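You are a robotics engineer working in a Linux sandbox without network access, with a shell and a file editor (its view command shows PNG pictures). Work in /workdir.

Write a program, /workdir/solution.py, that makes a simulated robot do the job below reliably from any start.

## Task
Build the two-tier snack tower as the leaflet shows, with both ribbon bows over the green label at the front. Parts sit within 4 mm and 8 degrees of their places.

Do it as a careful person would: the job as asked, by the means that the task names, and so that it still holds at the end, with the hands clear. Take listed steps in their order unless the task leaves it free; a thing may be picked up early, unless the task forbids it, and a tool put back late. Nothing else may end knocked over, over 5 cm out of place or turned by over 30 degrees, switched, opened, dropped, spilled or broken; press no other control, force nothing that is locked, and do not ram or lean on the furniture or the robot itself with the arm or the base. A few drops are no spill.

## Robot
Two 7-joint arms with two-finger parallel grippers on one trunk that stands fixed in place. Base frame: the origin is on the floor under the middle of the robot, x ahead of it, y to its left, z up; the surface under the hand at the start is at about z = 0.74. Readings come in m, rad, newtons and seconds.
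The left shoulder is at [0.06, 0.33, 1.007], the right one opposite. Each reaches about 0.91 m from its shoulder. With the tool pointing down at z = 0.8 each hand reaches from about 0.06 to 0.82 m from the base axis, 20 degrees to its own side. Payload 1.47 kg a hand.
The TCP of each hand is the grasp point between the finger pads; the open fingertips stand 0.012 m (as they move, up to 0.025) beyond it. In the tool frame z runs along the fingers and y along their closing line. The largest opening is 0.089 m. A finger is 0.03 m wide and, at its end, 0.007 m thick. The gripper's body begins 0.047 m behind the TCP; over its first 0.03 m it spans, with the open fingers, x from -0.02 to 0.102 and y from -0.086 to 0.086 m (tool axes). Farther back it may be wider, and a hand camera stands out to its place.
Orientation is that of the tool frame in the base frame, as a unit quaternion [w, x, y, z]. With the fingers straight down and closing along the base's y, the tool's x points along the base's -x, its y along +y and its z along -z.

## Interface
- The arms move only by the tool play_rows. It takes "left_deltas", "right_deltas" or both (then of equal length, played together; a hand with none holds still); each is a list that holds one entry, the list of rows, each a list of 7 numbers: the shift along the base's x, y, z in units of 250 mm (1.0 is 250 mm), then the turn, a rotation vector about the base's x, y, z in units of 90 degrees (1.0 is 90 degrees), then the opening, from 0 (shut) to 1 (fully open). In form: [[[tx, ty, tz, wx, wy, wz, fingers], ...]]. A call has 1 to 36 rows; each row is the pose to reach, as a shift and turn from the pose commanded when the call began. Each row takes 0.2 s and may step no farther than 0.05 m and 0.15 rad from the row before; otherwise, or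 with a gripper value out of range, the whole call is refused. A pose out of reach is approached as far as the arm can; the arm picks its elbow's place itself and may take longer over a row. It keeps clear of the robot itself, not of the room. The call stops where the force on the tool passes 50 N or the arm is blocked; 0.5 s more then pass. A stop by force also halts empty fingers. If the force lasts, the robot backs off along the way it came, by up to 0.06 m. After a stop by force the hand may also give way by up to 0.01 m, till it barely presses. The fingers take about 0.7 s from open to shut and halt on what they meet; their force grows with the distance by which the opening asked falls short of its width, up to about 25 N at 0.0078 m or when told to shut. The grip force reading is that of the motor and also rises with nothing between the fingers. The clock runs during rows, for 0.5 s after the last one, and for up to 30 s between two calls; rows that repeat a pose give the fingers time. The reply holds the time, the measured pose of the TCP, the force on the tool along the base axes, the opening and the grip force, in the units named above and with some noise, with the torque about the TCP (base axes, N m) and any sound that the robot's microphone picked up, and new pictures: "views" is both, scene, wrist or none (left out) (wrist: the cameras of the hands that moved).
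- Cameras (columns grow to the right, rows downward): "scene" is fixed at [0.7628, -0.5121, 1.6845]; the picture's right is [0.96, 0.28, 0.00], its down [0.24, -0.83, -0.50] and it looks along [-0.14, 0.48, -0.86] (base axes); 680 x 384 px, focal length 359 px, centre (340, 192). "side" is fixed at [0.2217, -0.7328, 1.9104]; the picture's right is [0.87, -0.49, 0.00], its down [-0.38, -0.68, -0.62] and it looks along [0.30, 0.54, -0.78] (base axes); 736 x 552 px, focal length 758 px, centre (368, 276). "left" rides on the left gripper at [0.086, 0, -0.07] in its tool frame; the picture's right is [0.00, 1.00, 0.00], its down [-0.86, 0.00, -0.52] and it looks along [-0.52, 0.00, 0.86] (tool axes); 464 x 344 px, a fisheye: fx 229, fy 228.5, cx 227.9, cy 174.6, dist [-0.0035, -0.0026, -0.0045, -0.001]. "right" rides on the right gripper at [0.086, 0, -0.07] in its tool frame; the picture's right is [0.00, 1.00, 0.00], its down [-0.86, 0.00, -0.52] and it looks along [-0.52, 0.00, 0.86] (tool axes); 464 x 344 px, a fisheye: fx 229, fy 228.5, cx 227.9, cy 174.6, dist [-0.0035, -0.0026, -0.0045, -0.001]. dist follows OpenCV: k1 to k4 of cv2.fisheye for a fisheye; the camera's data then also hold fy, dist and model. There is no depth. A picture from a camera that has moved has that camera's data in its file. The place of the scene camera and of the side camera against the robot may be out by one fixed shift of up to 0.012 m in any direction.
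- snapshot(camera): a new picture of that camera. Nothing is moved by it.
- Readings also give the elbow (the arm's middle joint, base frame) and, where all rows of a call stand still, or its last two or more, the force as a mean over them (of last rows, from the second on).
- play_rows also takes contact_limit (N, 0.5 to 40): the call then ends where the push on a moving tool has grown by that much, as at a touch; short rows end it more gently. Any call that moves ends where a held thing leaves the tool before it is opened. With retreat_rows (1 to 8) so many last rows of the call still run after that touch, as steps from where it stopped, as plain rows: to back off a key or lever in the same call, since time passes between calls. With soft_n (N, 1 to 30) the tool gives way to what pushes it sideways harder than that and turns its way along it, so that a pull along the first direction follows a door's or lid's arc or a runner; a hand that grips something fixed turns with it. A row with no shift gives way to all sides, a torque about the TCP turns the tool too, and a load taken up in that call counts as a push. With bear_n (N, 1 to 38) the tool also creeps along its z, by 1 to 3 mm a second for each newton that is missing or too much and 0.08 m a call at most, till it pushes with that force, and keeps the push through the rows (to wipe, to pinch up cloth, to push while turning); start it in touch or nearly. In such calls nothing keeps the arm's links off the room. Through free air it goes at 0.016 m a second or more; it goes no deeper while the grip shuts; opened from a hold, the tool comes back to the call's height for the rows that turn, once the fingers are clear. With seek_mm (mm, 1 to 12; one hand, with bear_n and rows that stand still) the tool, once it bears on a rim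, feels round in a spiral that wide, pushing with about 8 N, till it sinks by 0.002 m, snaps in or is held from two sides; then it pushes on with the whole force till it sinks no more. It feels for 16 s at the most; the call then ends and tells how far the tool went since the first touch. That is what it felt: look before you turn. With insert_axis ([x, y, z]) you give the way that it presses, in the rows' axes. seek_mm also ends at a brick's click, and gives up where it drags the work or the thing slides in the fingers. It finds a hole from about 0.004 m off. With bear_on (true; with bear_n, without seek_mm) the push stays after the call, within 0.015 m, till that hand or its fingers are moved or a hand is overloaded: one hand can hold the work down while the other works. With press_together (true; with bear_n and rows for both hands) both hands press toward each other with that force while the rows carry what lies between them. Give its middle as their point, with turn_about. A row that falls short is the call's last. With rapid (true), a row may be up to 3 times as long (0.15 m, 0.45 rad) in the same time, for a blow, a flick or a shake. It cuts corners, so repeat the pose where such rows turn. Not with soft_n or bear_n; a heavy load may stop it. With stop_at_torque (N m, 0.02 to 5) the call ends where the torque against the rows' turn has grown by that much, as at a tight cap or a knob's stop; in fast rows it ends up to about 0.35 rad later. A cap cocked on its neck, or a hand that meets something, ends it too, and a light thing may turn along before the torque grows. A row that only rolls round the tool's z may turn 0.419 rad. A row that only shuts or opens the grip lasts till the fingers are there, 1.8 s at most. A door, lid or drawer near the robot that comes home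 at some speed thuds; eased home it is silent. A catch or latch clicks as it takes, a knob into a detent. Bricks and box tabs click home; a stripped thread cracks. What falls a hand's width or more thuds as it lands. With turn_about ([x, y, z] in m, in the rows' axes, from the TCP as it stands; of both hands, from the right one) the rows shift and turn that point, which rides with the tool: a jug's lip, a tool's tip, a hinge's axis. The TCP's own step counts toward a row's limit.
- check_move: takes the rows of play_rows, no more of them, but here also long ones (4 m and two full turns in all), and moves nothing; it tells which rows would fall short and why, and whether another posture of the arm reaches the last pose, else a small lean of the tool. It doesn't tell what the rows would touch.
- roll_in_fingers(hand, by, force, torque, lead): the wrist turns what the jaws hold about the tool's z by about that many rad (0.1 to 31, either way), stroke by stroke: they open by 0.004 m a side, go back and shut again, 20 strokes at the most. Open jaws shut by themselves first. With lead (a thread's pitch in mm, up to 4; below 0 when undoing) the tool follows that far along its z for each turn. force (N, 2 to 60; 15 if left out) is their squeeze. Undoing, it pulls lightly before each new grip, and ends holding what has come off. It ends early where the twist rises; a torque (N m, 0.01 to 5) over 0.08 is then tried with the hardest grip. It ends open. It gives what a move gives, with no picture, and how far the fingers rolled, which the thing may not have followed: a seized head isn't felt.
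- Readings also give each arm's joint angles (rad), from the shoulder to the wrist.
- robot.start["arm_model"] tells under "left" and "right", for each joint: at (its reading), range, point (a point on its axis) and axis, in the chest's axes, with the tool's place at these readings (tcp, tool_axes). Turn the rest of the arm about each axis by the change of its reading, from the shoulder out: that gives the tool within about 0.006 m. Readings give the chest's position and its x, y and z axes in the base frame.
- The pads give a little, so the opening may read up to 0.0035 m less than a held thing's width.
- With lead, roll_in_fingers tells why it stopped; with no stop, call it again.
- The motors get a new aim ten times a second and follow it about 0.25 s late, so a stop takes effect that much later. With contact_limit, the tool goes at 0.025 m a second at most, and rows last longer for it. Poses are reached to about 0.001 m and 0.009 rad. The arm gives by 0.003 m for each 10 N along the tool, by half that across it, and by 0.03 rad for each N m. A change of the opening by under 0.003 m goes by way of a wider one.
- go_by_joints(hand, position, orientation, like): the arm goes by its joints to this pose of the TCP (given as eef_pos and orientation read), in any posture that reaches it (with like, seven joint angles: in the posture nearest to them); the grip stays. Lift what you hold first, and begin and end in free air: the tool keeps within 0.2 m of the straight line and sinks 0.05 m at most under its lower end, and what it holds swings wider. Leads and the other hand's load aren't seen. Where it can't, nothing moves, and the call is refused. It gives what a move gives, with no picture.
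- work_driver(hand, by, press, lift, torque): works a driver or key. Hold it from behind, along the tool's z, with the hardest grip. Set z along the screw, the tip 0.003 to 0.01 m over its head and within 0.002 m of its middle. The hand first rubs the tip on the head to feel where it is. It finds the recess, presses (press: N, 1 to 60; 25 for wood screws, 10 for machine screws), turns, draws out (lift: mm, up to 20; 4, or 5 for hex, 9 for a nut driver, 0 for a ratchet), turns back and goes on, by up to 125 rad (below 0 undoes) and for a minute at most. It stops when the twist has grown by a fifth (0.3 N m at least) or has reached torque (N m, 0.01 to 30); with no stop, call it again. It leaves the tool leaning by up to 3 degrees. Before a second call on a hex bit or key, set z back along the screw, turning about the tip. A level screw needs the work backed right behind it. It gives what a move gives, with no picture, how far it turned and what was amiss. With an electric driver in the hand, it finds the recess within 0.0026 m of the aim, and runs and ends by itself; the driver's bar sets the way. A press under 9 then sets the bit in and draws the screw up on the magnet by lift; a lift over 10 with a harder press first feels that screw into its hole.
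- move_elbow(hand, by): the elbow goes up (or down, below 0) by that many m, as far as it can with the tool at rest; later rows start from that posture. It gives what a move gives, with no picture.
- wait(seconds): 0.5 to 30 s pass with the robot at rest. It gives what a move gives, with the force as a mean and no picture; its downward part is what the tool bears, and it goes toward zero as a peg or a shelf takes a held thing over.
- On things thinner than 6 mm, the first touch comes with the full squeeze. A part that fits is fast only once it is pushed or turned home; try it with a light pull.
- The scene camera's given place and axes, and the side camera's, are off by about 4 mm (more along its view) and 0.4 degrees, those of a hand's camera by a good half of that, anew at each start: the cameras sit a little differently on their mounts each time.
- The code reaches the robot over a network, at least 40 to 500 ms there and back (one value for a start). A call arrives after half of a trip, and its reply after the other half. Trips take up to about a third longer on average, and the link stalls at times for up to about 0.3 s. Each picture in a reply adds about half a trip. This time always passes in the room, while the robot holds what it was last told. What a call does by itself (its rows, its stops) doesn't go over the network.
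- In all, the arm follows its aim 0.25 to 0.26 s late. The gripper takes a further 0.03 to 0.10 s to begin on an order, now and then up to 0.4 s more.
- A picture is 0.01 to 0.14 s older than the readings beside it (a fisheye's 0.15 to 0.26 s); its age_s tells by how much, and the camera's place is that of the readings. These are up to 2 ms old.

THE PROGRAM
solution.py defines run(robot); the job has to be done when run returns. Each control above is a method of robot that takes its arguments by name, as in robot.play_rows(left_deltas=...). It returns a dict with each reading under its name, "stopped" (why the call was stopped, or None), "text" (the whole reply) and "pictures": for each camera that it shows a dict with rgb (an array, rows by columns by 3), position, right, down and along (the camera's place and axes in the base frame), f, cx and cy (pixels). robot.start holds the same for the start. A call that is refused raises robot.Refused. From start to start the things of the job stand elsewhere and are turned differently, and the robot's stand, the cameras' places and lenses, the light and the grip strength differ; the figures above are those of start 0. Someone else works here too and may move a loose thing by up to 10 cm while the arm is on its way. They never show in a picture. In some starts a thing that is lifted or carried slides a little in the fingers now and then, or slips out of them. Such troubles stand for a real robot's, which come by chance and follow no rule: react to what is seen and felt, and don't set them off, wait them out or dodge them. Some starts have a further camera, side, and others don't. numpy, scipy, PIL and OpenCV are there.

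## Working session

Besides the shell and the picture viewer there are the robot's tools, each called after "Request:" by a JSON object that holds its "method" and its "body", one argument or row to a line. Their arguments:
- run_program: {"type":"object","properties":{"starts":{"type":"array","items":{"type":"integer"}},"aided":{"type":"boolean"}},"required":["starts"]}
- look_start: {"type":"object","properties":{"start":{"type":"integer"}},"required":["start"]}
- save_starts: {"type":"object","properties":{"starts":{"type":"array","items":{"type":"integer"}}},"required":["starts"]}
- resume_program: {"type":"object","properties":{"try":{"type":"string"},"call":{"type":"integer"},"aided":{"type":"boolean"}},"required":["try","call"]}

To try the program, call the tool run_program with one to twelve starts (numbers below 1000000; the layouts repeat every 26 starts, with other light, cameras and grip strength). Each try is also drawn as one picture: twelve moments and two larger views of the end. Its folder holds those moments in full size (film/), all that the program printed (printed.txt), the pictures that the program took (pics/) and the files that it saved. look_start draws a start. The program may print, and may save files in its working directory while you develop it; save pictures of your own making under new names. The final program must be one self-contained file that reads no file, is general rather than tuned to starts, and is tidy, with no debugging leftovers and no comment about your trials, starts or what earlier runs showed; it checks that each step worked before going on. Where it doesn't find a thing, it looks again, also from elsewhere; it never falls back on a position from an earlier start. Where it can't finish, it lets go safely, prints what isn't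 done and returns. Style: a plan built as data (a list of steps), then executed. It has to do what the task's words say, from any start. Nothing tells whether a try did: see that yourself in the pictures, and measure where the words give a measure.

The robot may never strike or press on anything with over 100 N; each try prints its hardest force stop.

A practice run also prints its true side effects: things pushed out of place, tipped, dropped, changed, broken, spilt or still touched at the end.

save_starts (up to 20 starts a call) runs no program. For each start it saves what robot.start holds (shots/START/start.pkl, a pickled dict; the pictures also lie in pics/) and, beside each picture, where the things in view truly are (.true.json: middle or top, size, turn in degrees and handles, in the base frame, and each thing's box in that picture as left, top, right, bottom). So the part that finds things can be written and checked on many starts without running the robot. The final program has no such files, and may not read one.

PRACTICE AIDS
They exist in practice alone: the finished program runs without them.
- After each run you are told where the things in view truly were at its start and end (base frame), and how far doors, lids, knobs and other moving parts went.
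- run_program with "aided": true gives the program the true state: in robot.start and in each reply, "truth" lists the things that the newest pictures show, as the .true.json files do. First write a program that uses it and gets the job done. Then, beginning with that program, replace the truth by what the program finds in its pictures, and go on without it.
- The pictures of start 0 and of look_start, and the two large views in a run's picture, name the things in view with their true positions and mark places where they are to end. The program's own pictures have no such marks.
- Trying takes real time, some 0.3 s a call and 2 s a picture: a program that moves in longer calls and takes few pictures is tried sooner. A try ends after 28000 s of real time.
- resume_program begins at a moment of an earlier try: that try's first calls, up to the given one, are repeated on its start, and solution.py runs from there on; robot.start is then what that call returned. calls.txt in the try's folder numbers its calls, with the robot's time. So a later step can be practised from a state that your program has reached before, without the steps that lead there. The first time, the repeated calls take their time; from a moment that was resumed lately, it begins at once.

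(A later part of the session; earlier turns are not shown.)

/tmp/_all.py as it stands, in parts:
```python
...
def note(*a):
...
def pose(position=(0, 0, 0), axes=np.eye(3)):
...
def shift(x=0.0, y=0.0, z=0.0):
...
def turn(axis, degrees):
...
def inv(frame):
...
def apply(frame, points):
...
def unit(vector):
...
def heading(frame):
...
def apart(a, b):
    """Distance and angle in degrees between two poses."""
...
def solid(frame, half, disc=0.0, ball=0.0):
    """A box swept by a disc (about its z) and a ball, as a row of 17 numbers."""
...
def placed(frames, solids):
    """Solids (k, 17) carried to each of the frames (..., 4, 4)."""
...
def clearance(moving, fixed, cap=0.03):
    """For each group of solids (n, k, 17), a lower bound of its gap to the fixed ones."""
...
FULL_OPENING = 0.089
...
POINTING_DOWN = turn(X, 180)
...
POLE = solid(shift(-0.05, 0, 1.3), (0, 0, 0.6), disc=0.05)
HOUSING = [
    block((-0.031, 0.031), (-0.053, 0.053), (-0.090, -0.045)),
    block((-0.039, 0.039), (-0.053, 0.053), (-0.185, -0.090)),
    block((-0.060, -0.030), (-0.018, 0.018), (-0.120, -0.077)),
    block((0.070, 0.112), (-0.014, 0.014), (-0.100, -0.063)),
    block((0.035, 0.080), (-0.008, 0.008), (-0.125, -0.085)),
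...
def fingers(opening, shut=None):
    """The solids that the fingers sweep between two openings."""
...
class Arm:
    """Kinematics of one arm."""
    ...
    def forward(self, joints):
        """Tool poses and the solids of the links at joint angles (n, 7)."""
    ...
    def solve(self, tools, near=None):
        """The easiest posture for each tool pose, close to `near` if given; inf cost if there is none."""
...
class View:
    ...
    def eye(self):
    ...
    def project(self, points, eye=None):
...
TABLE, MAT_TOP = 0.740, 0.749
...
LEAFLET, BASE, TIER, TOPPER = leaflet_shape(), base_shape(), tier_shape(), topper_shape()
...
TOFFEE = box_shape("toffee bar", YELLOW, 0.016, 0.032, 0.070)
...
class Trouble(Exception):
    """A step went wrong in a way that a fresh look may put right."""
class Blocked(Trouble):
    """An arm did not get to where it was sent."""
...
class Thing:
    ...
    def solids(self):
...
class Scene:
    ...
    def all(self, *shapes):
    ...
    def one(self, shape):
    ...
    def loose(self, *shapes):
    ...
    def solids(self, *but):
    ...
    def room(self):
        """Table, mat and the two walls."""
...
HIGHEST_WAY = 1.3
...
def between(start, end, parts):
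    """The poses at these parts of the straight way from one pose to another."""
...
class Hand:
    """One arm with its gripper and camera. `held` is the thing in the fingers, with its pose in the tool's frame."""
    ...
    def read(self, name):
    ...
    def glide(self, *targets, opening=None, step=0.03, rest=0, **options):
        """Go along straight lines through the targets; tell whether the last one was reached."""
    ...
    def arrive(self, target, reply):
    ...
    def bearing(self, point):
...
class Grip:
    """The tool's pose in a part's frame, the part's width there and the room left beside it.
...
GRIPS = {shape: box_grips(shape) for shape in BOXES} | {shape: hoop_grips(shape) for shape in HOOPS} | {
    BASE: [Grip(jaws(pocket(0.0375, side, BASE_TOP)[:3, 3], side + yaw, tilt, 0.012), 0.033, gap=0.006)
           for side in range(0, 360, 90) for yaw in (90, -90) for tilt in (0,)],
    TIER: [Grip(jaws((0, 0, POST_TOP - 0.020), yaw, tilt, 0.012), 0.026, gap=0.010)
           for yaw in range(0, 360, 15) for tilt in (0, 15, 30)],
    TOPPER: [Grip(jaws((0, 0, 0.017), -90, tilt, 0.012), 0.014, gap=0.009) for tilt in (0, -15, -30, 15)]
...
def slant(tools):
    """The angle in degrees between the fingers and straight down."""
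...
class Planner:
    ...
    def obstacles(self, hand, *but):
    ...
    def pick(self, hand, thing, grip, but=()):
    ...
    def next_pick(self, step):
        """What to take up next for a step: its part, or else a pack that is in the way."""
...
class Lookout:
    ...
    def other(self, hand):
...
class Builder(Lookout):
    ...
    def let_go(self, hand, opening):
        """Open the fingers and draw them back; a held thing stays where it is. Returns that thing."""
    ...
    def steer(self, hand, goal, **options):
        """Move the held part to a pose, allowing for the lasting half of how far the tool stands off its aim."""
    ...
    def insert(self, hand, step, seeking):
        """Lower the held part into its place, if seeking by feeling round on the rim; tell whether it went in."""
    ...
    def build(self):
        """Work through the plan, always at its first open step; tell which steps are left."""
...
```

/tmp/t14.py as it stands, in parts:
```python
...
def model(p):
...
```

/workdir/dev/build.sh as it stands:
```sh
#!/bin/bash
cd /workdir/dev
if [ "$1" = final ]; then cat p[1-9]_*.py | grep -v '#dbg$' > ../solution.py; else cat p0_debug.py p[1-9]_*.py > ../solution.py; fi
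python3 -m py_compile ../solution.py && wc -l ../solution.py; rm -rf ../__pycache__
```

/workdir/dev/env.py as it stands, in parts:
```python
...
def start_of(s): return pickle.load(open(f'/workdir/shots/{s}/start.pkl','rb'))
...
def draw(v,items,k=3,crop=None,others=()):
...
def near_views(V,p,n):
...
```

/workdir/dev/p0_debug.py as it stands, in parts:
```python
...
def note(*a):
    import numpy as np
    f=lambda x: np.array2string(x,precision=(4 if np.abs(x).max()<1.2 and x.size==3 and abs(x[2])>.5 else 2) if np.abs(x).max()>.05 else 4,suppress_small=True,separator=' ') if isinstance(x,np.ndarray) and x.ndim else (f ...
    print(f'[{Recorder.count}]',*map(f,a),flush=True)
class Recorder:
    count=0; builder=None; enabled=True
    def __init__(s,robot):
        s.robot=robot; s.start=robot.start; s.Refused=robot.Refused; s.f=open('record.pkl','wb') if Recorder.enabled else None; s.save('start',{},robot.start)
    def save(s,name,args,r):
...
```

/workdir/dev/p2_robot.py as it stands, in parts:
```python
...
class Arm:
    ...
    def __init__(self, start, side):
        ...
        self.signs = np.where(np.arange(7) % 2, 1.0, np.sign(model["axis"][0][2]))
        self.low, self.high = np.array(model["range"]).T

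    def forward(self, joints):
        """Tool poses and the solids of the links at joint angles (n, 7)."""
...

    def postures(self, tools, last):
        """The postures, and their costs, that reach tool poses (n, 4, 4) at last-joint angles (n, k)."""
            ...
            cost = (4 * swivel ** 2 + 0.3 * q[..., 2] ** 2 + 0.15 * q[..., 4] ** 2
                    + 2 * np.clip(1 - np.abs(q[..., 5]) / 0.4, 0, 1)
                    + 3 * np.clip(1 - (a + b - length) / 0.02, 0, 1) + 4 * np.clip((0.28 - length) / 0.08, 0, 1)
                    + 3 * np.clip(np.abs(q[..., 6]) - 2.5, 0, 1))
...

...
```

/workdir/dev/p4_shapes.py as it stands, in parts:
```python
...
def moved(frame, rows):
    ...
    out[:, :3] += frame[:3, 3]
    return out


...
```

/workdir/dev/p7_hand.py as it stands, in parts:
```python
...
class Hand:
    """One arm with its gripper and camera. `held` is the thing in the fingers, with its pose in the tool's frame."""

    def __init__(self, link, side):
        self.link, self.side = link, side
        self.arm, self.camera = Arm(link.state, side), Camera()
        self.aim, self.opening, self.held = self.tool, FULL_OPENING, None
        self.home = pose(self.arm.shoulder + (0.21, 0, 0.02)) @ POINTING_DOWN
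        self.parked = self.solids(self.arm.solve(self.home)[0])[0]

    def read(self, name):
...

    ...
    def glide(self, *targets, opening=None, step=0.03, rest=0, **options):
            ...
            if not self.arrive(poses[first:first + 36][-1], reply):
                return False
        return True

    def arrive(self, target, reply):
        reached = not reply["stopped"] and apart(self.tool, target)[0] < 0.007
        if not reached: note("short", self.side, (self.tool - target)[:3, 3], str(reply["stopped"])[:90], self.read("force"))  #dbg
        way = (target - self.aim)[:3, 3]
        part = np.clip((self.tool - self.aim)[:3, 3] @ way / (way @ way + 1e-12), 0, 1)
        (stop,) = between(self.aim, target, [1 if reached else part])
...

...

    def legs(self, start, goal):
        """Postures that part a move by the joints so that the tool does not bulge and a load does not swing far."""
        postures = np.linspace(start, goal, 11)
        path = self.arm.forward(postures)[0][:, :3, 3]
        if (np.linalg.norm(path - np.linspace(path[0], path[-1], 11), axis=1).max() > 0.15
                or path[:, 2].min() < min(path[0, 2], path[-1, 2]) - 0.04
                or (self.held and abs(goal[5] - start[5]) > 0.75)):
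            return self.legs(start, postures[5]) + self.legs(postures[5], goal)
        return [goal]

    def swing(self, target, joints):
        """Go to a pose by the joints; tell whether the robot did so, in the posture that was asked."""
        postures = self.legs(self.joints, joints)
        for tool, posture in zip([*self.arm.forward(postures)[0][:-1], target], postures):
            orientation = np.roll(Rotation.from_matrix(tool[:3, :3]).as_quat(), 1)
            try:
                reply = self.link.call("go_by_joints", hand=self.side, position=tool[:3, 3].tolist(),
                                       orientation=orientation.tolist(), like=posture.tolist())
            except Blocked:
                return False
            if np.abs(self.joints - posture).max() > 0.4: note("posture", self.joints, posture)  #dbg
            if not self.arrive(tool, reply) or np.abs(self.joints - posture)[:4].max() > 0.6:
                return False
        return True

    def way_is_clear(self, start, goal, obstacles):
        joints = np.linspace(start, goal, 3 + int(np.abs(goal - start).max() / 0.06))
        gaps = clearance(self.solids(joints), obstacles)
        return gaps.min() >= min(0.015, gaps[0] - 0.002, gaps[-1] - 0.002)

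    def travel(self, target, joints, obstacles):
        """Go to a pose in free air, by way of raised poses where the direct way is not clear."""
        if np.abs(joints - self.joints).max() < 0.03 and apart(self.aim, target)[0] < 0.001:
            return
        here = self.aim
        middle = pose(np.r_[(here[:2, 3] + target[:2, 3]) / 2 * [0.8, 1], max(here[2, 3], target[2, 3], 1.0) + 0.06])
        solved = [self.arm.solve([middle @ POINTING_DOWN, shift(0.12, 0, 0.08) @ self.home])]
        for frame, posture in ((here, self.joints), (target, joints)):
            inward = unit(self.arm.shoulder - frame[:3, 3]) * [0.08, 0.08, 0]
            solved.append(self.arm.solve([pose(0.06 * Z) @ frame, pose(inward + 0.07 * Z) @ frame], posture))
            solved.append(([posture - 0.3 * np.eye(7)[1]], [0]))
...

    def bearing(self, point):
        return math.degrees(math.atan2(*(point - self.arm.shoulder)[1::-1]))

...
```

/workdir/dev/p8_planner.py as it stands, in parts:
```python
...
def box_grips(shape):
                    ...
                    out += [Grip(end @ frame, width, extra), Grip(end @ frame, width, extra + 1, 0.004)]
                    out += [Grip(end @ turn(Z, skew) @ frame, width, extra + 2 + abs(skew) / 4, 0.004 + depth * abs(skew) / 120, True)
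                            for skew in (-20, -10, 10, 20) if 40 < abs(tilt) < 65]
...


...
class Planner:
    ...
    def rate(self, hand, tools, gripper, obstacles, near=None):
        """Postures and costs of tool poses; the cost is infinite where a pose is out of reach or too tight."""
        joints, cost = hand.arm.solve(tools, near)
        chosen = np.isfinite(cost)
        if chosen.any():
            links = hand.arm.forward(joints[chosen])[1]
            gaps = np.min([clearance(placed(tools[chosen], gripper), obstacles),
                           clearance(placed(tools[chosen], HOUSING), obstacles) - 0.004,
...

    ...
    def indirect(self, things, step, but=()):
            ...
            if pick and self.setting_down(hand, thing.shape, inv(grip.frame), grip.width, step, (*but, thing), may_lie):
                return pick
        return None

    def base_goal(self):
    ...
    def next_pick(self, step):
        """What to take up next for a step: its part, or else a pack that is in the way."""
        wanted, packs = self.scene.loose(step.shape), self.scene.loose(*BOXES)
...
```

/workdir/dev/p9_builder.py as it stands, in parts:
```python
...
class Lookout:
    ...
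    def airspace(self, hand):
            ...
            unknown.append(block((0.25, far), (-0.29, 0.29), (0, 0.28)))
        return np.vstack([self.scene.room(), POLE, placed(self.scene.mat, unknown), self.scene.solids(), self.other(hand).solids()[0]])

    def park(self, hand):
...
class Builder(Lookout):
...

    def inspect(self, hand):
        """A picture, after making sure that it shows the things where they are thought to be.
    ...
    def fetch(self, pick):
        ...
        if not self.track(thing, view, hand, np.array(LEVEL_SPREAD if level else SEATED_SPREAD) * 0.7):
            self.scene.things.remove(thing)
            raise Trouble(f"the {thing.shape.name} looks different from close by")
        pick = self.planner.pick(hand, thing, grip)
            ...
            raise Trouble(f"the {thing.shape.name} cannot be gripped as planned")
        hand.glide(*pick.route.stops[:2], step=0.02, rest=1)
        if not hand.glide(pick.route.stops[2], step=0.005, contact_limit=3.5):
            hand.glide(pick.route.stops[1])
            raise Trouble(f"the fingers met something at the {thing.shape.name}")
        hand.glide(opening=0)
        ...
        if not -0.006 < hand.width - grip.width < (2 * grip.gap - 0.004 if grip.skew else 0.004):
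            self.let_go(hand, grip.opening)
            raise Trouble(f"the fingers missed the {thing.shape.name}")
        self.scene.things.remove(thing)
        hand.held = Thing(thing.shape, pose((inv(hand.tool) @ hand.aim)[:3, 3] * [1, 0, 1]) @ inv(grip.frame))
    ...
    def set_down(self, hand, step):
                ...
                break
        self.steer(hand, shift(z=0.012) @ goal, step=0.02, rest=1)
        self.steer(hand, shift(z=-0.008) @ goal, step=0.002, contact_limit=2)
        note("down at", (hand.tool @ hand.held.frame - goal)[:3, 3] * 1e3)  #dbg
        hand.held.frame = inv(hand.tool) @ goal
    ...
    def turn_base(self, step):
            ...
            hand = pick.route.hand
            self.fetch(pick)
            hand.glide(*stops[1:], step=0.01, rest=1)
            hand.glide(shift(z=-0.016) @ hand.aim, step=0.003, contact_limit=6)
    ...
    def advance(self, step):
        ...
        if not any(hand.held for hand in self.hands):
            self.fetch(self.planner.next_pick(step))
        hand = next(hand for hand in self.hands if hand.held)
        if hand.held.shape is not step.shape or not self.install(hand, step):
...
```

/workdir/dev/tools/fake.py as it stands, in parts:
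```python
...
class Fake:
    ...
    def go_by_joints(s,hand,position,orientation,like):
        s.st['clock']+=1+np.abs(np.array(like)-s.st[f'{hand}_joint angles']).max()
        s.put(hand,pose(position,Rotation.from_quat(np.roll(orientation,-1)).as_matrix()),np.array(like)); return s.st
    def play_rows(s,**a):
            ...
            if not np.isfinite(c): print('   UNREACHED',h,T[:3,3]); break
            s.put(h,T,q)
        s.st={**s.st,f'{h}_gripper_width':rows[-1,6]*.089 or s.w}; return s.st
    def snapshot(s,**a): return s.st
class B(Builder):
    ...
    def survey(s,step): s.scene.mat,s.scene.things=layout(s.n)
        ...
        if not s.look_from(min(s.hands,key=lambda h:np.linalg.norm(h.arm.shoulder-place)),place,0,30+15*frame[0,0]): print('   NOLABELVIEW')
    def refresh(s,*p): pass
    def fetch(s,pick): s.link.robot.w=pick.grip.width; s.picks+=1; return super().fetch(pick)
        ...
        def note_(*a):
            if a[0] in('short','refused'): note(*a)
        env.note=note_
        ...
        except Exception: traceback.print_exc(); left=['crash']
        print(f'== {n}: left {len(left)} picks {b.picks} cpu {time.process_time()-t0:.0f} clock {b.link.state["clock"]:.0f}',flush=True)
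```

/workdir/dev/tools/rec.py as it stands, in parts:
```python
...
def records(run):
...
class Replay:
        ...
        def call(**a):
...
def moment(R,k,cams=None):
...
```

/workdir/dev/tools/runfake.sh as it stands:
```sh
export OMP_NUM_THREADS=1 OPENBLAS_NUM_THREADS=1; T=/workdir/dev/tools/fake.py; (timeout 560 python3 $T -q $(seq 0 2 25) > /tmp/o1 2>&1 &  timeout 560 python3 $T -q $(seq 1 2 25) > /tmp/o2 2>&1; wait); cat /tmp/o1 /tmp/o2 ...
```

```bash
cd /workdir/dev; cat > /tmp/e2.py <<'E'
import sys; sys.path.insert(0,'tools'); from ed import *
sub('p2','''        self.low, self.high = np.array(model["range"]).T
''','''        self.low, self.high = np.array(model["range"]).T
        self.foot = solid(pose(self.shoulder - 0.1 * Z), (0, 0, 0.18), disc=0.095)
''')
sub('p2','''    def postures(self, tools, last):''','''    def agility(self, joints):
        """For postures (n, 7): the least that the tool moves for a radian of the joints; zero at a singularity."""
        tools = self.forward((joints[:, None] + 1e-4 * np.eye(8, 7)).reshape(-1, 7))[0].reshape(-1, 8, 4, 4)
        changes = (tools[:, :7, :3] - tools[:, 7:, :3]) * [0.21, 0.21, 0.21, 1] / 1e-4
        return np.linalg.svd(changes.reshape(-1, 7, 12), compute_uv=False)[:, 5]

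    def postures(self, tools, last):''')
sub('p2','''                    + 2 * np.clip(1 - np.abs(q[..., 5]) / 0.4, 0, 1)
''','''                    + 2 * np.clip(1 - np.abs(q[..., 5]) / 0.4, 0, 1) + (q[..., 5] < 0) * 2 * np.sin(q[..., 4] / 1.5) ** 2
''')
sub('p7','''        self.parked = self.solids(self.arm.solve(self.home)[0])[0]
''','''        self.parked = np.vstack([self.solids(self.arm.solve(self.home)[0])[0], self.arm.foot])
''')
sub('p9','''        return np.vstack([self.scene.room(), POLE, placed(self.scene.mat, unknown), self.scene.solids(), self.other(hand).solids()[0]])
''','''        robot = POLE, self.other(hand).solids()[0], self.other(hand).arm.foot
        return np.vstack([self.scene.room(), placed(self.scene.mat, unknown), self.scene.solids(), *robot])
''')
cut('p7','    def legs(self, start, goal):','    def bearing(self, point):','''    def legs(self, start, goal):
        """Postures that part a move by the joints so that the tool does not bulge and a load does not swing far."""
        postures = np.linspace(start, goal, 11)
        tools = self.arm.forward(postures)[0]
        straight = np.array(between(tools[0], tools[-1], np.linspace(0, 1, 11)))
        if (np.linalg.norm((tools - straight)[:, :3, 3], axis=1).max() > 0.15
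                or tools[:, 2, 3].min() < straight[:, 2, 3].min() - 0.04
                or (self.held and np.linalg.norm((tools - straight)[:, 2, :3], axis=1).max() > 0.2)):
            return self.legs(start, postures[5]) + self.legs(postures[5], goal)
        return [goal]

    def swing(self, target, joints):
        """Go to a pose by the joints; tell whether the robot did so, in the posture that was asked."""
        postures = self.legs(self.joints, joints)
        for tool, posture in zip([*self.arm.forward(postures)[0][:-1], target], postures):
            orientation = np.roll(Rotation.from_matrix(tool[:3, :3]).as_quat(), 1)
            try:
                reply = self.link.call("go_by_joints", hand=self.side, position=tool[:3, 3].tolist(),
                                       orientation=orientation.tolist(), like=posture.tolist())
            except Blocked:
                return False
            if np.abs(self.joints - posture).max() > 0.4: note("posture", self.joints, posture)  #dbg
            if not self.arrive(tool, reply) or np.abs(self.joints - posture)[:4].max() > 0.6:
                return False
        return True

    def way_is_clear(self, start, goal, obstacles):
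        """Whether a move by the joints touches nothing and, with a load, keeps off the wrist's singularity."""
        joints = np.linspace(start, goal, 3 + int(np.abs(goal - start).max() / 0.06))
        if self.held:
            agility = self.arm.agility(joints) + (np.abs(joints[:, 5]) > 0.8)
            if agility.min() < min(0.035, agility[0] - 0.002, agility[-1] - 0.002):
                return False
        gaps = clearance(self.solids(joints), obstacles)
        return gaps.min() >= min(0.015, gaps[0] - 0.002, gaps[-1] - 0.002)

    def vias(self, target, joints):
        """Postures to go by: over the middle of the way, near home, above both ends and with the wrist untwisted."""
        here = self.aim[:3, 3]
        middle = pose(np.r_[(here + target[:3, 3])[:2] / 2 * [0.8, 1], max(here[2], target[2, 3], 1.0) + 0.06])
        solved, more = [self.arm.solve([middle @ POINTING_DOWN, shift(0.12, 0, 0.08) @ self.home])], []
        for frame, posture in ((self.aim, self.joints), (target, joints)):
            inward = unit(self.arm.shoulder - frame[:3, 3]) * [0.08, 0.08, 0]
            solved.append(self.arm.solve([pose(0.06 * Z) @ frame, pose(inward + 0.07 * Z) @ frame], posture))
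            more.append(posture - [0, 0.3, 0, 0, 0, 0, 0])
            if self.held and posture[5] < 0.2:
                more.append(more[-1] * [1, 1, 1, 1, 0, 1, 0.5])
        postures = np.array(more + [posture for found in solved for posture, cost in zip(*found) if np.isfinite(cost)])
        return postures[self.arm.forward(postures)[0][:, 2, 3] < HIGHEST_WAY]

    def travel(self, target, joints, obstacles):
        """Go to a pose in free air, by way of other postures where the direct way is not clear."""
        here = self.aim
        if np.abs(joints - self.joints).max() < 0.03 and apart(here, target)[0] < 0.001:
            return
        postures = np.array([self.joints, joints, *self.vias(target, joints)])
        stops = [here, target, *self.arm.forward(postures[2:])[0]]
        lengths = np.abs(postures[:, None] - postures).max(-1) + 0.5
        routes = [list(zip((0, *via), (*via, 1))) for count in range(4) for via in itertools.permutations(range(2, len(stops)), count)]
        clear = functools.cache(lambda a, b: self.way_is_clear(postures[a], postures[b], obstacles))
        refused = set()
        for legs in sorted(routes, key=lambda legs: sum(lengths[leg] for leg in legs)):
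            if legs[0] not in refused and all(clear(*leg) for leg in legs):
                if all(self.swing(stops[end], postures[end]) for _, end in legs):
                    return
                if self.aim is not here:
                    break
                refused.add(legs[0])
        self.shunned.append(target)
        raise Blocked(f"the {self.side} arm found no free way")

''')
sub('p7','''        self.aim, self.opening, self.held = self.tool, FULL_OPENING, None
''','''        self.aim, self.opening, self.held, self.shunned = self.tool, FULL_OPENING, None, []
''')
sub('p7','''    """One arm with its gripper and camera. `held` is the thing in the fingers, with its pose in the tool's frame."""
''','''    """One arm with its gripper and camera.

    `held` is the thing in the fingers, with its pose in the tool's frame. `shunned` are poses that
    the arm did not get to.
    """
''')
sub('p7','''        way = (target - self.aim)[:3, 3]
''','''        if not reached and not reply["stopped"]:
            self.shunned.append(target)
        way = (target - self.aim)[:3, 3]
''')
sub('p8','''        joints, cost = hand.arm.solve(tools, near)
        chosen = np.isfinite(cost)
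''','''        joints, cost = hand.arm.solve(tools, near)
        for target in hand.shunned:
            cost += 4 * (np.abs((tools - target)[:, :3] * [1, 1, 1, 3]).max((1, 2)) < 0.3)
        chosen = np.isfinite(cost)
''')
sub('p8','''                        return pick
        raise Trouble(f"no grip on the {step.shape.name} was found")
''','''                        return pick
        return None
''')
sub('p8','its part, or else a pack that is in the way."""','its part, or else a pack that is in the way; or None."""')
sub('p9','''            self.fetch(self.planner.next_pick(step))
''','''            pick = self.planner.next_pick(step)
            if not pick:
                self.doubt(*self.scene.loose(step.shape))
                raise Trouble(f"no grip on the {step.shape.name} was found")
            self.fetch(pick)
''')
sub('p9','''    def inspect(self, hand):''','''    def doubt(self, *things):
        """Forget some things, to be looked for afresh where they were."""
        self.suspects = [thing.middle for thing in things]
        self.scene.things = [thing for thing in self.scene.things if thing not in things]

    def inspect(self, hand):''')
sub('p9','''            self.scene.things.remove(thing)
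            raise Trouble(f"the {thing.shape.name} looks different from close by")''','''            self.doubt(thing)
            raise Trouble(f"the {thing.shape.name} looks different from close by")''')
sub('p9','''            self.scene.things.remove(thing)
            raise Trouble(f"the {step.shape.name} does not sit right")''','''            self.doubt(thing)
            raise Trouble(f"the {step.shape.name} does not sit right")''')
sub('p9','''        hand.glide(*pick.route.stops[:2], step=0.02, rest=1)
        if not hand.glide(pick.route.stops[2], step=0.005, contact_limit=3.5):
            hand.glide(pick.route.stops[1])
''','''        if not hand.glide(*pick.route.stops[:2], step=0.02, rest=1):
            raise Blocked(f"the {hand.side} arm did not get to the {thing.shape.name}")
        self.inspect(hand)
        if not hand.glide(pick.route.stops[2], step=0.005, contact_limit=3.5):
            hand.glide(pick.route.stops[1])
            self.doubt(thing)
''')
sub('p9','''            self.let_go(hand, grip.opening)
            raise Trouble(f"the fingers missed''','''            self.let_go(hand, grip.opening)
            self.doubt(thing)
            raise Trouble(f"the fingers missed''')
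sub('p9','''            return False
        for hand in self.hands[::-1]:
''','''            return False
        base = shift(*apply(base, BASE.middle)[:2], MAT_TOP) @ turn(Z, heading(base))
        for hand in self.hands[::-1]:
''')
sub('p9','''        self.fetch(pick)
            hand.glide(*stops''','''        self.fetch(pick)
            hand.glide(*stops''') if 0 else None
E
python3 /tmp/e2.py; cat > /tmp/t22.py <<'E'
import sys; sys.path.insert(0,'/workdir/dev/tools')
from rec import *
a=Arm(start_of(0),'left'); print(a.agility(np.array([[0.92,-0.03,0.27,2.44,1.4,-0.25,-0.39],[0.69,-0.27,0.2,2.48,1.05,0.19,-0.29],[1.75,-0.96,0.02,2.32,1.55,-1.33,-0.84],[0,.5,0,1.5,0,0,0],[0,0,0,1.5,0,0,0],[0,-.1,0,1.9,0,0,0]])))
E
python3 /tmp/t22.py; sed -i 's/^    def snapshot(s,\*\*a): return s.st/&/; s/^    def refresh(s,\*p): pass/    def refresh(s,*p): pass\n    def doubt(s,*p): pass/' tools/fake.py;  time bash tools/runfake.sh | paste - - | cut -c1-200
```

```text
[0.0066 0.046  0.115  0.0558 0.0227 0.0252]
== 0: left 0 picks 18 cpu 9 clock 415	== 2: left 0 picks 18 cpu 9 clock 428
Trouble, put a toffee bar at the left of the upper tier: the left arm found no free way.	Trouble, put a toffee bar at the left of the upper tier: the left arm found no free way.
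Trouble, put a toffee bar at the left of the upper tier: the left arm found no free way.	== 4: left 5 picks 20 cpu 22 clock 463
== 6: left 0 picks 20 cpu 14 clock 475	== 8: left 0 picks 23 cpu 21 clock 553
== 10: left 0 picks 21 cpu 17 clock 499	== 12: left 0 picks 19 cpu 13 clock 417
== 14: left 0 picks 20 cpu 12 clock 465	Trouble, stand the column in the base's middle: the left arm found no free way.
== 16: left 0 picks 20 cpu 14 clock 468	== 18: left 0 picks 22 cpu 16 clock 522
== 20: left 0 picks 18 cpu 12 clock 415	== 22: left 0 picks 21 cpu 13 clock 500
== 24: left 0 picks 23 cpu 21 clock 553	== 1: left 0 picks 18 cpu 10 clock 401
== 3: left 0 picks 25 cpu 18 clock 598	== 5: left 0 picks 20 cpu 9 clock 466
== 7: left 0 picks 19 cpu 12 clock 432	== 9: left 0 picks 22 cpu 15 clock 509
== 11: left 0 picks 21 cpu 13 clock 475	== 13: left 0 picks 23 cpu 17 clock 543
== 15: left 0 picks 20 cpu 15 clock 459	== 17: left 0 picks 20 cpu 19 clock 465
Trouble, put a toffee bar at the front of the upper tier: no grip on the toffee bar was found.	Trouble, put a toffee bar at the front of the upper tier: no grip on the toffee bar was found.
Trouble, put a toffee bar at the front of the upper tier: no grip on the toffee bar was found.	== 19: left 4 picks 19 cpu 16 clock 449
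== 21: left 0 picks 20 cpu 13 clock 457	== 23: left 0 picks 19 cpu 10 clock 440
== 25: left 0 picks 23 cpu 16 clock 525	
real	3m36.850s
user	6m13.774s
sys	0m3.187s
```

```bash
cd /workdir/dev; cat > /tmp/t23.py <<'E'
import sys; sys.path.insert(0,'/workdir/dev/tools')
from fake import *
np.set_printoptions(precision=2)
env.note=lambda *a:None
old=Hand.travel
def tr(s,target,joints,obs):
    try: return old(s,target,joints,obs)
    except Blocked:
        print('from',s.joints,s.aim[:3,3],'\nto',joints,target[:3,3],bool(s.held)); P_=np.array([s.joints,joints,*s.vias(target,joints)])
        for i,p in enumerate(P_): print(i,p,s.arm.agility(p[None])*100,clearance(s.solids(p[None]),obs)*100,[int(s.way_is_clear(p,q,obs)) for q in P_])
        raise SystemExit
Hand.travel=tr
n=int(sys.argv[1]); b=B(Fake(start_of(n))); b.n=n; b.picks=0; b.build()
E
python3 /tmp/t23.py 4 | cut -c1-150; python3 /tmp/t23.py 16 | cut -c1-150
```

```text
from [-0.6   0.32  0.03  1.85  0.47  1.27  0.87] [0.52 0.51 0.9 ] 
to [ 0.88  0.19  0.21  2.74  0.48 -0.87 -0.16] [ 0.38 -0.05  0.91] True
0 [-0.6   0.32  0.03  1.85  0.47  1.27  0.87] [11.76] [1.4] [1, 0, 1, 0, 0, 1, 1, 1, 1, 0, 0]
1 [ 0.88  0.19  0.21  2.74  0.48 -0.87 -0.16] [7.37] [1.4] [0, 1, 0, 1, 1, 0, 0, 0, 0, 1, 1]
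2 [-0.6   0.02  0.03  1.85  0.47  1.27  0.87] [11.76] [3.] [1, 0, 1, 0, 0, 1, 1, 1, 1, 0, 0]
3 [ 0.88 -0.11  0.21  2.74  0.48 -0.87 -0.16] [6.76] [3.] [0, 1, 0, 1, 1, 0, 0, 0, 0, 1, 1]
4 [ 0.88 -0.11  0.21  2.74  0.   -0.87 -0.08] [6.79] [3.] [0, 1, 0, 1, 1, 0, 0, 0, 0, 1, 1]
5 [ 0.32 -0.57 -0.    2.29 -0.    1.42  0.32] [14.57] [3.] [1, 0, 1, 0, 0, 1, 1, 1, 1, 0, 0]
6 [ 0.   -0.49 -0.    2.1  -0.    1.53 -0.  ] [13.88] [3.] [1, 0, 1, 0, 0, 1, 1, 1, 1, 0, 0]
7 [-0.62  0.26  0.04  1.76  0.45  1.41  0.93] [11.44] [3.] [1, 0, 1, 0, 0, 1, 1, 1, 1, 0, 0]
8 [-1.07  0.01  0.44  2.05  0.45  1.39  0.89] [12.51] [3.] [1, 0, 1, 0, 0, 1, 1, 1, 1, 0, 0]
9 [ 1.1  -0.05  0.03  2.73  0.65 -0.65 -0.32] [4.94] [3.] [0, 1, 0, 1, 1, 0, 0, 0, 0, 1, 1]
10 [ 1.39 -0.33 -0.1   2.94  0.94 -0.68 -0.51] [4.54] [3.] [0, 1, 0, 1, 1, 0, 0, 0, 0, 1, 1]
from [ 0.5   0.42  0.22  2.41 -0.75 -0.74  0.17] [ 0.37 -0.14  0.9 ] 
to [ 0.7   0.38  0.02  1.71 -0.54  0.71 -2.07] [ 0.59 -0.06  0.96] True
0 [ 0.5   0.42  0.22  2.41 -0.75 -0.74  0.17] [6.62] [1.4] [1, 0, 1, 1, 0, 0, 0, 1, 1, 0, 0]
1 [ 0.7   0.38  0.02  1.71 -0.54  0.71 -2.07] [10.37] [1.4] [0, 1, 0, 0, 1, 1, 1, 0, 0, 1, 1]
2 [ 0.5   0.12  0.22  2.41 -0.75 -0.74  0.17] [6.05] [3.] [1, 0, 1, 1, 0, 0, 0, 1, 1, 0, 0]
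3 [ 0.5   0.12  0.22  2.41 -0.   -0.74  0.09] [6.63] [3.] [1, 0, 1, 1, 0, 0, 0, 1, 1, 0, 0]
4 [ 0.7   0.08  0.02  1.71 -0.54  0.71 -2.07] [10.11] [3.] [0, 1, 0, 0, 1, 1, 1, 0, 0, 1, 1]
5 [ 0.93  0.21 -0.    1.51  0.    1.42  0.93] [9.56] [3.] [0, 1, 0, 0, 1, 1, 1, 0, 0, 1, 1]
6 [ 0.   -0.49 -0.    2.1  -0.    1.53 -0.  ] [13.88] [3.] [0, 1, 0, 0, 1, 1, 1, 0, 0, 1, 1]
7 [ 0.05  0.3   0.68  2.4  -0.88 -0.55  0.29] [4.56] [3.] [1, 0, 1, 1, 0, 0, 0, 1, 1, 0, 0]
8 [ 0.49  0.03  0.09  2.63 -1.05 -0.74  0.48] [5.59] [3.] [1, 0, 1, 1, 0, 0, 0, 1, 1, 0, 0]
9 [ 0.68  0.33  0.06  1.62 -0.49  0.85 -2.15] [10.2] [3.] [0, 1, 0, 0, 1, 1, 1, 0, 0, 1, 1]
10 [ 0.7   0.06  0.04  1.94 -0.49  0.8  -2.12] [11.45] [3.] [0, 1, 0, 0, 1, 1, 1, 0, 0, 1, 1]
```

```bash
cd /workdir/dev; cat > /tmp/e3.py <<'E'
import sys; sys.path.insert(0,'tools'); from ed import *
sub('p2','(q[..., 5] < 0) * 2 * np.sin(q[..., 4] / 1.5) ** 2','(q[..., 5] < 0) * (1.2 + 0.5 * np.abs(q[..., 4]))')
cut('p7','    def swing(self, target, joints):','    def vias(self, target, joints):','''    def swing(self, target, joints):
        """Go to a pose by the joints, or by rows where that is refused; tell whether the posture came out as asked."""
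        postures = self.legs(self.joints, joints)
        for tool, posture in zip([*self.arm.forward(postures)[0][:-1], target], postures):
            orientation = np.roll(Rotation.from_matrix(tool[:3, :3]).as_quat(), 1)
            try:
                reached = self.arrive(tool, self.link.call(
                    "go_by_joints", hand=self.side, position=tool[:3, 3].tolist(),
                    orientation=orientation.tolist(), like=posture.tolist()))
            except Blocked:
                reached = self.glide(*self.arm.forward(np.linspace(self.joints, posture, 9)[1:-1])[0], tool, rest=1)
                note("by rows", reached, self.joints, posture)  #dbg
            if np.abs(self.joints - posture).max() > 0.4: note("posture", self.joints, posture)  #dbg
            if not reached or np.abs(self.joints - posture).max() > 0.7:
                return False
        return True

    def effort(self, start, goal):
        """The cost of a move by the joints. With a load, it is high near the wrist's singularity."""
        joints = np.linspace(start, goal, 30)
        joints = joints[np.abs(joints[:, 5]) < 0.8]
        awkward = self.held and len(joints) and self.arm.agility(joints).min() < 0.03
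        return np.abs(goal - start).max() + 0.5 + 4 * bool(awkward)

    def way_is_clear(self, start, goal, obstacles):
        joints = np.linspace(start, goal, 3 + int(np.abs(goal - start).max() / 0.06))
        gaps = clearance(self.solids(joints), obstacles)
        return gaps.min() >= min(0.015, gaps[0] - 0.002, gaps[-1] - 0.002)

''')
cut('p7','    def travel(self, target, joints, obstacles):','    def bearing(self, point):','''    def way(self, target, joints, obstacles):
        """The poses and postures along the easiest free way to a pose; none if there is no such way."""
        postures = np.array([self.joints, joints, *self.vias(target, joints)])
        stops = [self.aim, target, *self.arm.forward(postures[2:])[0]]
        routes = [list(zip((0, *via), (*via, 1)))
                  for count in range(4) for via in itertools.permutations(range(2, len(stops)), count)]
        effort = functools.cache(lambda a, b: self.effort(postures[a], postures[b]))
        clear = functools.cache(lambda a, b: self.way_is_clear(postures[a], postures[b], obstacles))
        routes.sort(key=lambda legs: sum(effort(*leg) for leg in legs))
        legs = next((legs for legs in routes if all(clear(*leg) for leg in legs)), [])
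        return [(stops[end], postures[end]) for _, end in legs]

    def travel(self, target, joints, obstacles):
        """Go to a pose through free air, if possible in the given posture."""
        if np.abs(joints - self.joints).max() < 0.03 and apart(self.aim, target)[0] < 0.001:
            return
        for _ in range(3):
            way = self.way(target, joints, obstacles)
            if all(self.swing(tool, posture) for tool, posture in way):
                break
        if self.aim is not target and np.abs(self.aim - target).max() > 0.002:
            self.shunned.append(target)
            raise Blocked(f"the {self.side} arm found no free way")

''')
sub('p7','if self.aim is not target and np.abs(self.aim - target).max() > 0.002:','if np.abs(self.aim - target).max() > 0.002:')
sub('p9','''        self.steer(hand, shift(z=0.012) @ goal, step=0.02, rest=1)
        self.steer(hand, shift(z=-0.008) @ goal, step=0.002, contact_limit=2)
''','''        if not self.steer(hand, shift(z=0.012) @ goal, step=0.02, rest=1):
            raise Blocked(f"the {hand.held.shape.name} did not get down to the table")
        if self.steer(hand, shift(z=-0.016) @ goal, step=0.002, contact_limit=2):
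            raise Trouble(f"the {hand.held.shape.name} did not touch the table")
''')
E
python3 /tmp/e3.py; sed -i 's/            s.put(h,T,q)$/            s.put(h,T,q)/' tools/fake.py; python3 - <<'E'
s=open('/workdir/dev/tools/fake.py').read()
s=s.replace("""        s.st={**s.st,f'{h}_gripper_width':rows[-1,6]*.089 or s.w}; return s.st""","""        s.st={**s.st,f'{h}_gripper_width':rows[-1,6]*.089 or s.w}; return {**s.st,'stopped':'touch'} if a.get('contact_limit')==2 else s.st""")
s=s.replace("if a[0] in('short','refused'): note(*a)","if a[0] in('refused','short') and 'touch' not in map(str,a): note(*a)")
s=s.replace("""        s.st['clock']+=1+np.abs(""","""        if s.st[f'{hand}_gripper_width']==s.w and like[5]*s.st[f'{hand}_joint angles'][5]<0: s.cross=getattr(s,'cross',0)+1
        s.st['clock']+=1+np.abs(""").replace("""picks {b.picks} cpu""","""picks {b.picks} x{getattr(b.link.robot,"cross",0)} cpu""")
open('/workdir/dev/tools/fake.py','w').write(s)
E
time bash tools/runfake.sh | paste - - | cut -c1-200
```

```text
== 0: left 0 picks 18 x0 cpu 10 clock 416	== 2: left 0 picks 18 x0 cpu 10 clock 429
== 4: left 0 picks 26 x1 cpu 21 clock 624	== 6: left 0 picks 20 x0 cpu 14 clock 478
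== 8: left 0 picks 23 x0 cpu 20 clock 558	== 10: left 0 picks 21 x1 cpu 15 clock 503
== 12: left 0 picks 19 x0 cpu 13 clock 418	== 14: left 0 picks 20 x0 cpu 12 clock 468
== 16: left 0 picks 20 x0 cpu 14 clock 465	== 18: left 0 picks 22 x0 cpu 16 clock 526
== 20: left 0 picks 18 x0 cpu 12 clock 415	== 22: left 0 picks 21 x0 cpu 13 clock 501
== 24: left 0 picks 23 x0 cpu 20 clock 557	== 1: left 0 picks 18 x0 cpu 11 clock 401
== 3: left 0 picks 25 x0 cpu 19 clock 594	== 5: left 0 picks 20 x0 cpu 10 clock 468
== 7: left 0 picks 19 x0 cpu 12 clock 433	== 9: left 0 picks 22 x0 cpu 14 clock 513
== 11: left 0 picks 21 x0 cpu 12 clock 478	== 13: left 0 picks 23 x1 cpu 16 clock 552
== 15: left 0 picks 20 x0 cpu 14 clock 461	== 17: left 0 picks 20 x0 cpu 19 clock 467
Trouble, put a toffee bar at the front of the upper tier: no grip on the toffee bar was found.	Trouble, put a toffee bar at the front of the upper tier: no grip on the toffee bar was found.
Trouble, put a toffee bar at the front of the upper tier: no grip on the toffee bar was found.	== 19: left 4 picks 19 x0 cpu 16 clock 453
== 21: left 0 picks 20 x0 cpu 13 clock 460	== 23: left 0 picks 19 x0 cpu 10 clock 442
== 25: left 0 picks 23 x0 cpu 15 clock 536	
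real	3m22.571s
user	6m8.209s
sys	0m2.947s
```

```bash
cd /workdir/dev; ./build.sh; cat > /tmp/t24.py <<'E'
import sys; sys.path.insert(0,'/workdir/dev/tools')
from fake import *
from rec import records,shots,moment,overlay
np.set_printoptions(precision=3)
env.note=lambda *a:None
b=B(Fake(start_of(19))); b.n=19; b.survey(None); sc=b.scene
t=max(sc.all(TOFFEE),key=lambda t:t.middle[0]); L=sc.one(LEAFLET); print(t.middle,heading(t.frame),'mat',sc.mat[:3,3],'leaf',L.frame[:3,3],'in leaflet frame',apply(inv(L.frame),t.middle))
sc.things=[t,L]; h=b.hands[1]; print(h.arm.shoulder)
G=[g for g in GRIPS[TOFFEE] if slant(t.frame@g.frame)<91]; T=t.frame@np.array([g.frame for g in G]); q,c=h.arm.solve(T); ob=b.planner.obstacles(h,t)
for g,T_,q_,c_ in zip(G,T,q,c):
    if np.isfinite(c_) and g.gap!=.007: print(round(slant(T_)),round(np.degrees(np.arctan2(T_[1,2],T_[0,2]))),T_[:3,3],'x up' if T_[2,0]>0 else 'x dn',g.width,round(g.gap,4),round(c_,1),np.round([clearance(placed(T_[None],s),ob)[0]*1e3 for s in (fingers(g.opening,g.width),HOUSING)]))
R=records('014_start19'); V=[moment(R,k) for k in shots(R) if k<24]; bb,_,_=moment(R,min(k for k in shots(R) if k>40)); print('seen leaf',bb.scene.one(LEAFLET).frame[:3,3],heading(bb.scene.one(LEAFLET).frame)) 
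E
python3 /tmp/t24.py 2>&1 | head -40; python3 - <<'E'
import sys; sys.path.insert(0,'/workdir/dev/tools')
from rec import *
R=records('014_start19'); b,V=views_between(R,0,24,at=min(k for k in shots(R) if k>40)); p=np.array([.903,.197,.775])
ims=[]
for v in near_views(V,p,2):
    c=v.project(np.array([p]))[0]; ims.append(cv2.getRectSubPix(draw(v,[(t.shape,t.frame) for t in b.scene.things],3),(600,500),(float(c[0]*3),float(c[1]*3))))
sheet(ims,2)
E
```

```text
2151 ../solution.py
[0.903 0.197 0.775] -163.0 mat [ 0.615 -0.073  0.74 ] leaf [ 0.795 -0.05   0.74 ] in leaflet frame [0.108 0.247 0.035]
[0.06  0.33  1.007]
90 17 [0.884 0.191 0.791] x dn 0.032 0.004 0.8 [ -9. -61.]
90 17 [0.884 0.191 0.759] x up 0.032 0.004 1.1 [ -1. -41.]
90 17 [0.884 0.191 0.774] x dn 0.032 0.004 0.8 [ -0. -64.]
90 17 [0.884 0.191 0.776] x up 0.032 0.004 1.1 [ -1. -26.]
75 17 [0.881 0.19  0.795] x dn 0.032 0.004 0.7 [-17. -37.]
75 17 [0.881 0.19  0.778] x dn 0.032 0.004 0.7 [ -9. -54.]
60 17 [0.879 0.19  0.799] x dn 0.032 0.004 0.5 [-19. -21.]
60 -3 [0.878 0.198 0.799] x dn 0.032 0.0067 2.1 [-14. -15.]
60 7 [0.879 0.194 0.799] x dn 0.032 0.0053 1.1 [-23. -15.]
60 27 [0.881 0.186 0.799] x dn 0.032 0.0053 0.8 [-13. -33.]
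60 17 [0.879 0.19  0.781] x dn 0.032 0.004 0.4 [-10. -31.]
60 -3 [0.878 0.198 0.781] x dn 0.032 0.0067 2.0 [-21. -33.]
60 7 [0.879 0.194 0.781] x dn 0.032 0.0053 1.1 [-14. -33.]
60 27 [0.881 0.186 0.781] x dn 0.032 0.0053 1.2 [ -4. -29.]
45 17 [0.88  0.19  0.804] x dn 0.032 0.004 0.1 [-22. -27.]
45 -3 [0.879 0.198 0.804] x dn 0.032 0.0067 1.2 [-18. -11.]
45 7 [0.879 0.194 0.804] x dn 0.032 0.0053 0.5 [-26. -18.]
45 27 [0.882 0.186 0.804] x dn 0.032 0.0053 2.1 [-15. -36.]
45 17 [0.88  0.19  0.784] x dn 0.032 0.004 0.2 [-13. -35.]
45 -3 [0.879 0.198 0.784] x dn 0.032 0.0067 1.3 [-23. -14.]
45 7 [0.879 0.194 0.784] x dn 0.032 0.0053 0.6 [-17. -26.]
45 27 [0.882 0.186 0.784] x dn 0.032 0.0053 2.4 [ -6. -34.]
45 17 [0.88  0.19  0.804] x up 0.032 0.004 0.1 [-22. -27.]
45 -3 [0.879 0.198 0.804] x up 0.032 0.0067 1.2 [-18. -11.]
45 7 [0.879 0.194 0.804] x up 0.032 0.0053 0.5 [-26. -18.]
45 27 [0.882 0.186 0.804] x up 0.032 0.0053 2.1 [-15. -36.]
45 17 [0.88  0.19  0.784] x up 0.032 0.004 0.2 [-13. -35.]
45 -3 [0.879 0.198 0.784] x up 0.032 0.0067 1.3 [-23. -14.]
45 7 [0.879 0.194 0.784] x up 0.032 0.0053 0.6 [-17. -26.]
45 27 [0.882 0.186 0.784] x up 0.032 0.0053 2.4 [ -6. -34.]
60 17 [0.879 0.19  0.799] x up 0.032 0.004 0.5 [-19. -21.]
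60 -3 [0.878 0.198 0.799] x up 0.032 0.0067 2.0 [-14.  -3.]
60 7 [0.879 0.194 0.799] x up 0.032 0.0053 1.1 [-23. -10.]
60 27 [0.881 0.186 0.799] x up 0.032 0.0053 0.8 [-13. -33.]
60 17 [0.879 0.19  0.781] x up 0.032 0.004 0.4 [-10. -30.]
60 -3 [0.878 0.198 0.781] x up 0.032 0.0067 1.9 [-21. -12.]
60 7 [0.879 0.194 0.781] x up 0.032 0.0053 1.1 [-14. -20.]
60 27 [0.881 0.186 0.781] x up 0.032 0.0053 1.2 [ -4. -29.]
```

View /tmp/v/a.png

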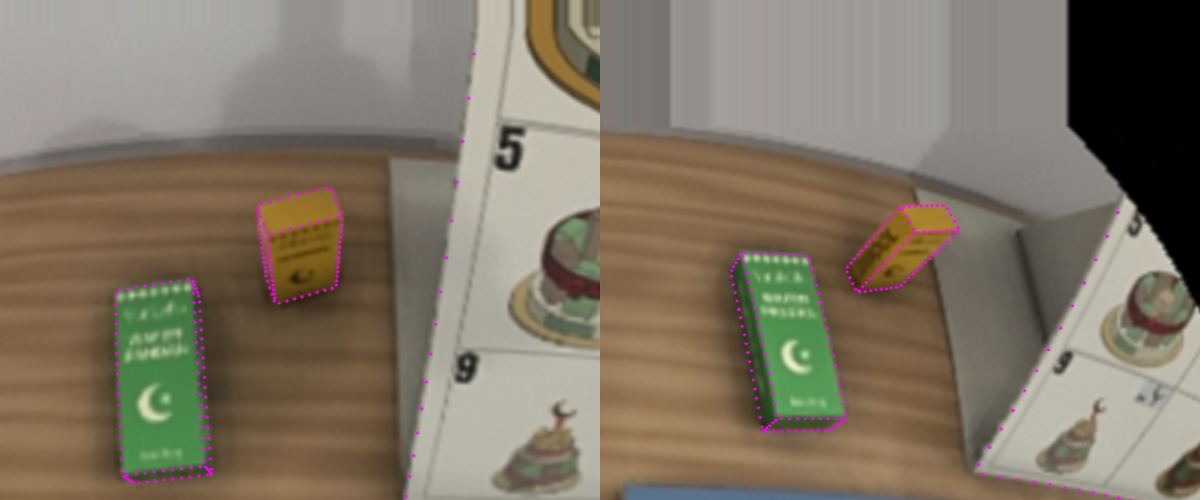

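```bash
cd /workdir/dev; python3 - <<'E'
import sys; sys.path.insert(0,'tools'); from ed import *
cut('p8','                    out += [Grip(end @ turn(Z, skew) @ frame','    return out\n','''                    for skew in (-45, -35, -20, -10, 10, 20, 35, 45) if 40 < abs(tilt) < 65 else ():
                        span = np.abs(turn(Z, skew)[0, :2]) @ (width, depth)
                        out.append(Grip(end @ turn(Z, skew) @ frame, width, extra + 2 + abs(skew) / 4, 0.0045 + abs(span - width) / 2, True))
''')
E
sed -i 's/if np.isfinite(c_) and g.gap!=.007:/if np.isfinite(c_) and T_[1,2]<-.15 and T_[2,0]>0:/; /^R=records/d' /tmp/t24.py; python3 /tmp/t24.py | head -30;  python3 tools/fake.py -q 19 | tail -3 | cut -c1-150
```

```text
[0.903 0.197 0.775] -163.0 mat [ 0.615 -0.073  0.74 ] leaf [ 0.795 -0.05   0.74 ] in leaflet frame [0.108 0.247 0.035]
[0.06  0.33  1.007]
45 -38 [0.89  0.207 0.804] x up 0.016 0.0122 1.3 [ 4. 11.]
45 -28 [0.889 0.205 0.804] x up 0.016 0.0135 0.2 [-6.  2.]
45 -38 [0.89  0.207 0.784] x up 0.016 0.0122 1.7 [ 4. 11.]
45 -28 [0.889 0.205 0.784] x up 0.016 0.0135 0.5 [-5.  4.]
60 -38 [0.89  0.207 0.799] x up 0.016 0.0122 0.3 [ 9. 20.]
60 -28 [0.888 0.205 0.799] x up 0.016 0.0135 0.8 [-1.  9.]
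60 -38 [0.89  0.207 0.781] x up 0.016 0.0122 0.8 [ 9. 20.]
60 -28 [0.888 0.205 0.781] x up 0.016 0.0135 0.8 [-2.  9.]
45 -28 [0.882 0.208 0.804] x up 0.032 0.0055 0.3 [2. 8.]
45 -18 [0.88  0.204 0.804] x up 0.032 0.0062 1.0 [-7. -0.]
45 -28 [0.882 0.208 0.784] x up 0.032 0.0055 0.3 [-4.  6.]
45 -18 [0.88  0.204 0.784] x up 0.032 0.0062 1.1 [-14.  -2.]
60 -28 [0.881 0.209 0.799] x up 0.032 0.0055 0.7 [ 6. 16.]
60 -18 [0.88  0.205 0.799] x up 0.032 0.0062 1.9 [-3.  8.]
60 -28 [0.881 0.209 0.781] x up 0.032 0.0055 0.8 [-0. 12.]
60 -18 [0.88  0.205 0.781] x up 0.032 0.0062 1.9 [-11.   1.]
== 19: left 0 picks 23 x0 cpu 20 clock 548
```

```bash
cd /workdir/dev; python3 - <<'E'
s=open('p0_debug.py').read()
s=s.replace("    print(f'[{Recorder.count}]',*map(f,a),flush=True)","    _print(f'[{Recorder.count}]',*map(f,a),flush=True,file=Recorder.log)")
s=s.replace("class Recorder:\n    count=0;","_print=print\ndef print(*a,**k):\n    _print(*a,**k)\n    if Recorder.log: note(*a)\nclass Recorder:\n    log=None; count=0;")
s=s.replace("        s.robot=robot;","        if Recorder.enabled: Recorder.log=open('notes.txt','w')\n        s.robot=robot;")
open('p0_debug.py','w').write(s)
E
cat > tools/sum.sh <<'E'
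#!/bin/bash
# summary of a run's notes
for d in /workdir/runs/$1_start*; do f=$d/notes.txt
echo "== $(basename $d): picks $(grep -c '] fetch' $f) inserts $(grep -c INSERT $f) seeks $(grep -c SOUGHT $f) refused $(grep -c '] refused' $f) $(grep '] cpu' $f)"
grep -E "Trouble|by rows|posture|SOUND|missing" $f | cut -c1-${W:-150} | head -${N:-12}
grep " final " $f | sed 's/[][]/ /g' | awk '{n=NF; d=sqrt($(n-5)^2+$(n-4)^2+$(n-3)^2); if(d>m){m=d;w=$3} if($(n-2)>a){a=$(n-2);u=$3}} END{if(m)printf "   final worst %.1f mm (%s) %.1f deg (%s)\n",m,w,a,u}'
done
E
chmod +x tools/sum.sh; ./build.sh; df -h /workdir | tail -1; du -sh /workdir/runs
```

```text
2157 ../solution.py
/dev/vda        252G  2.6G   79G   4% /
937M	/workdir/runs
```

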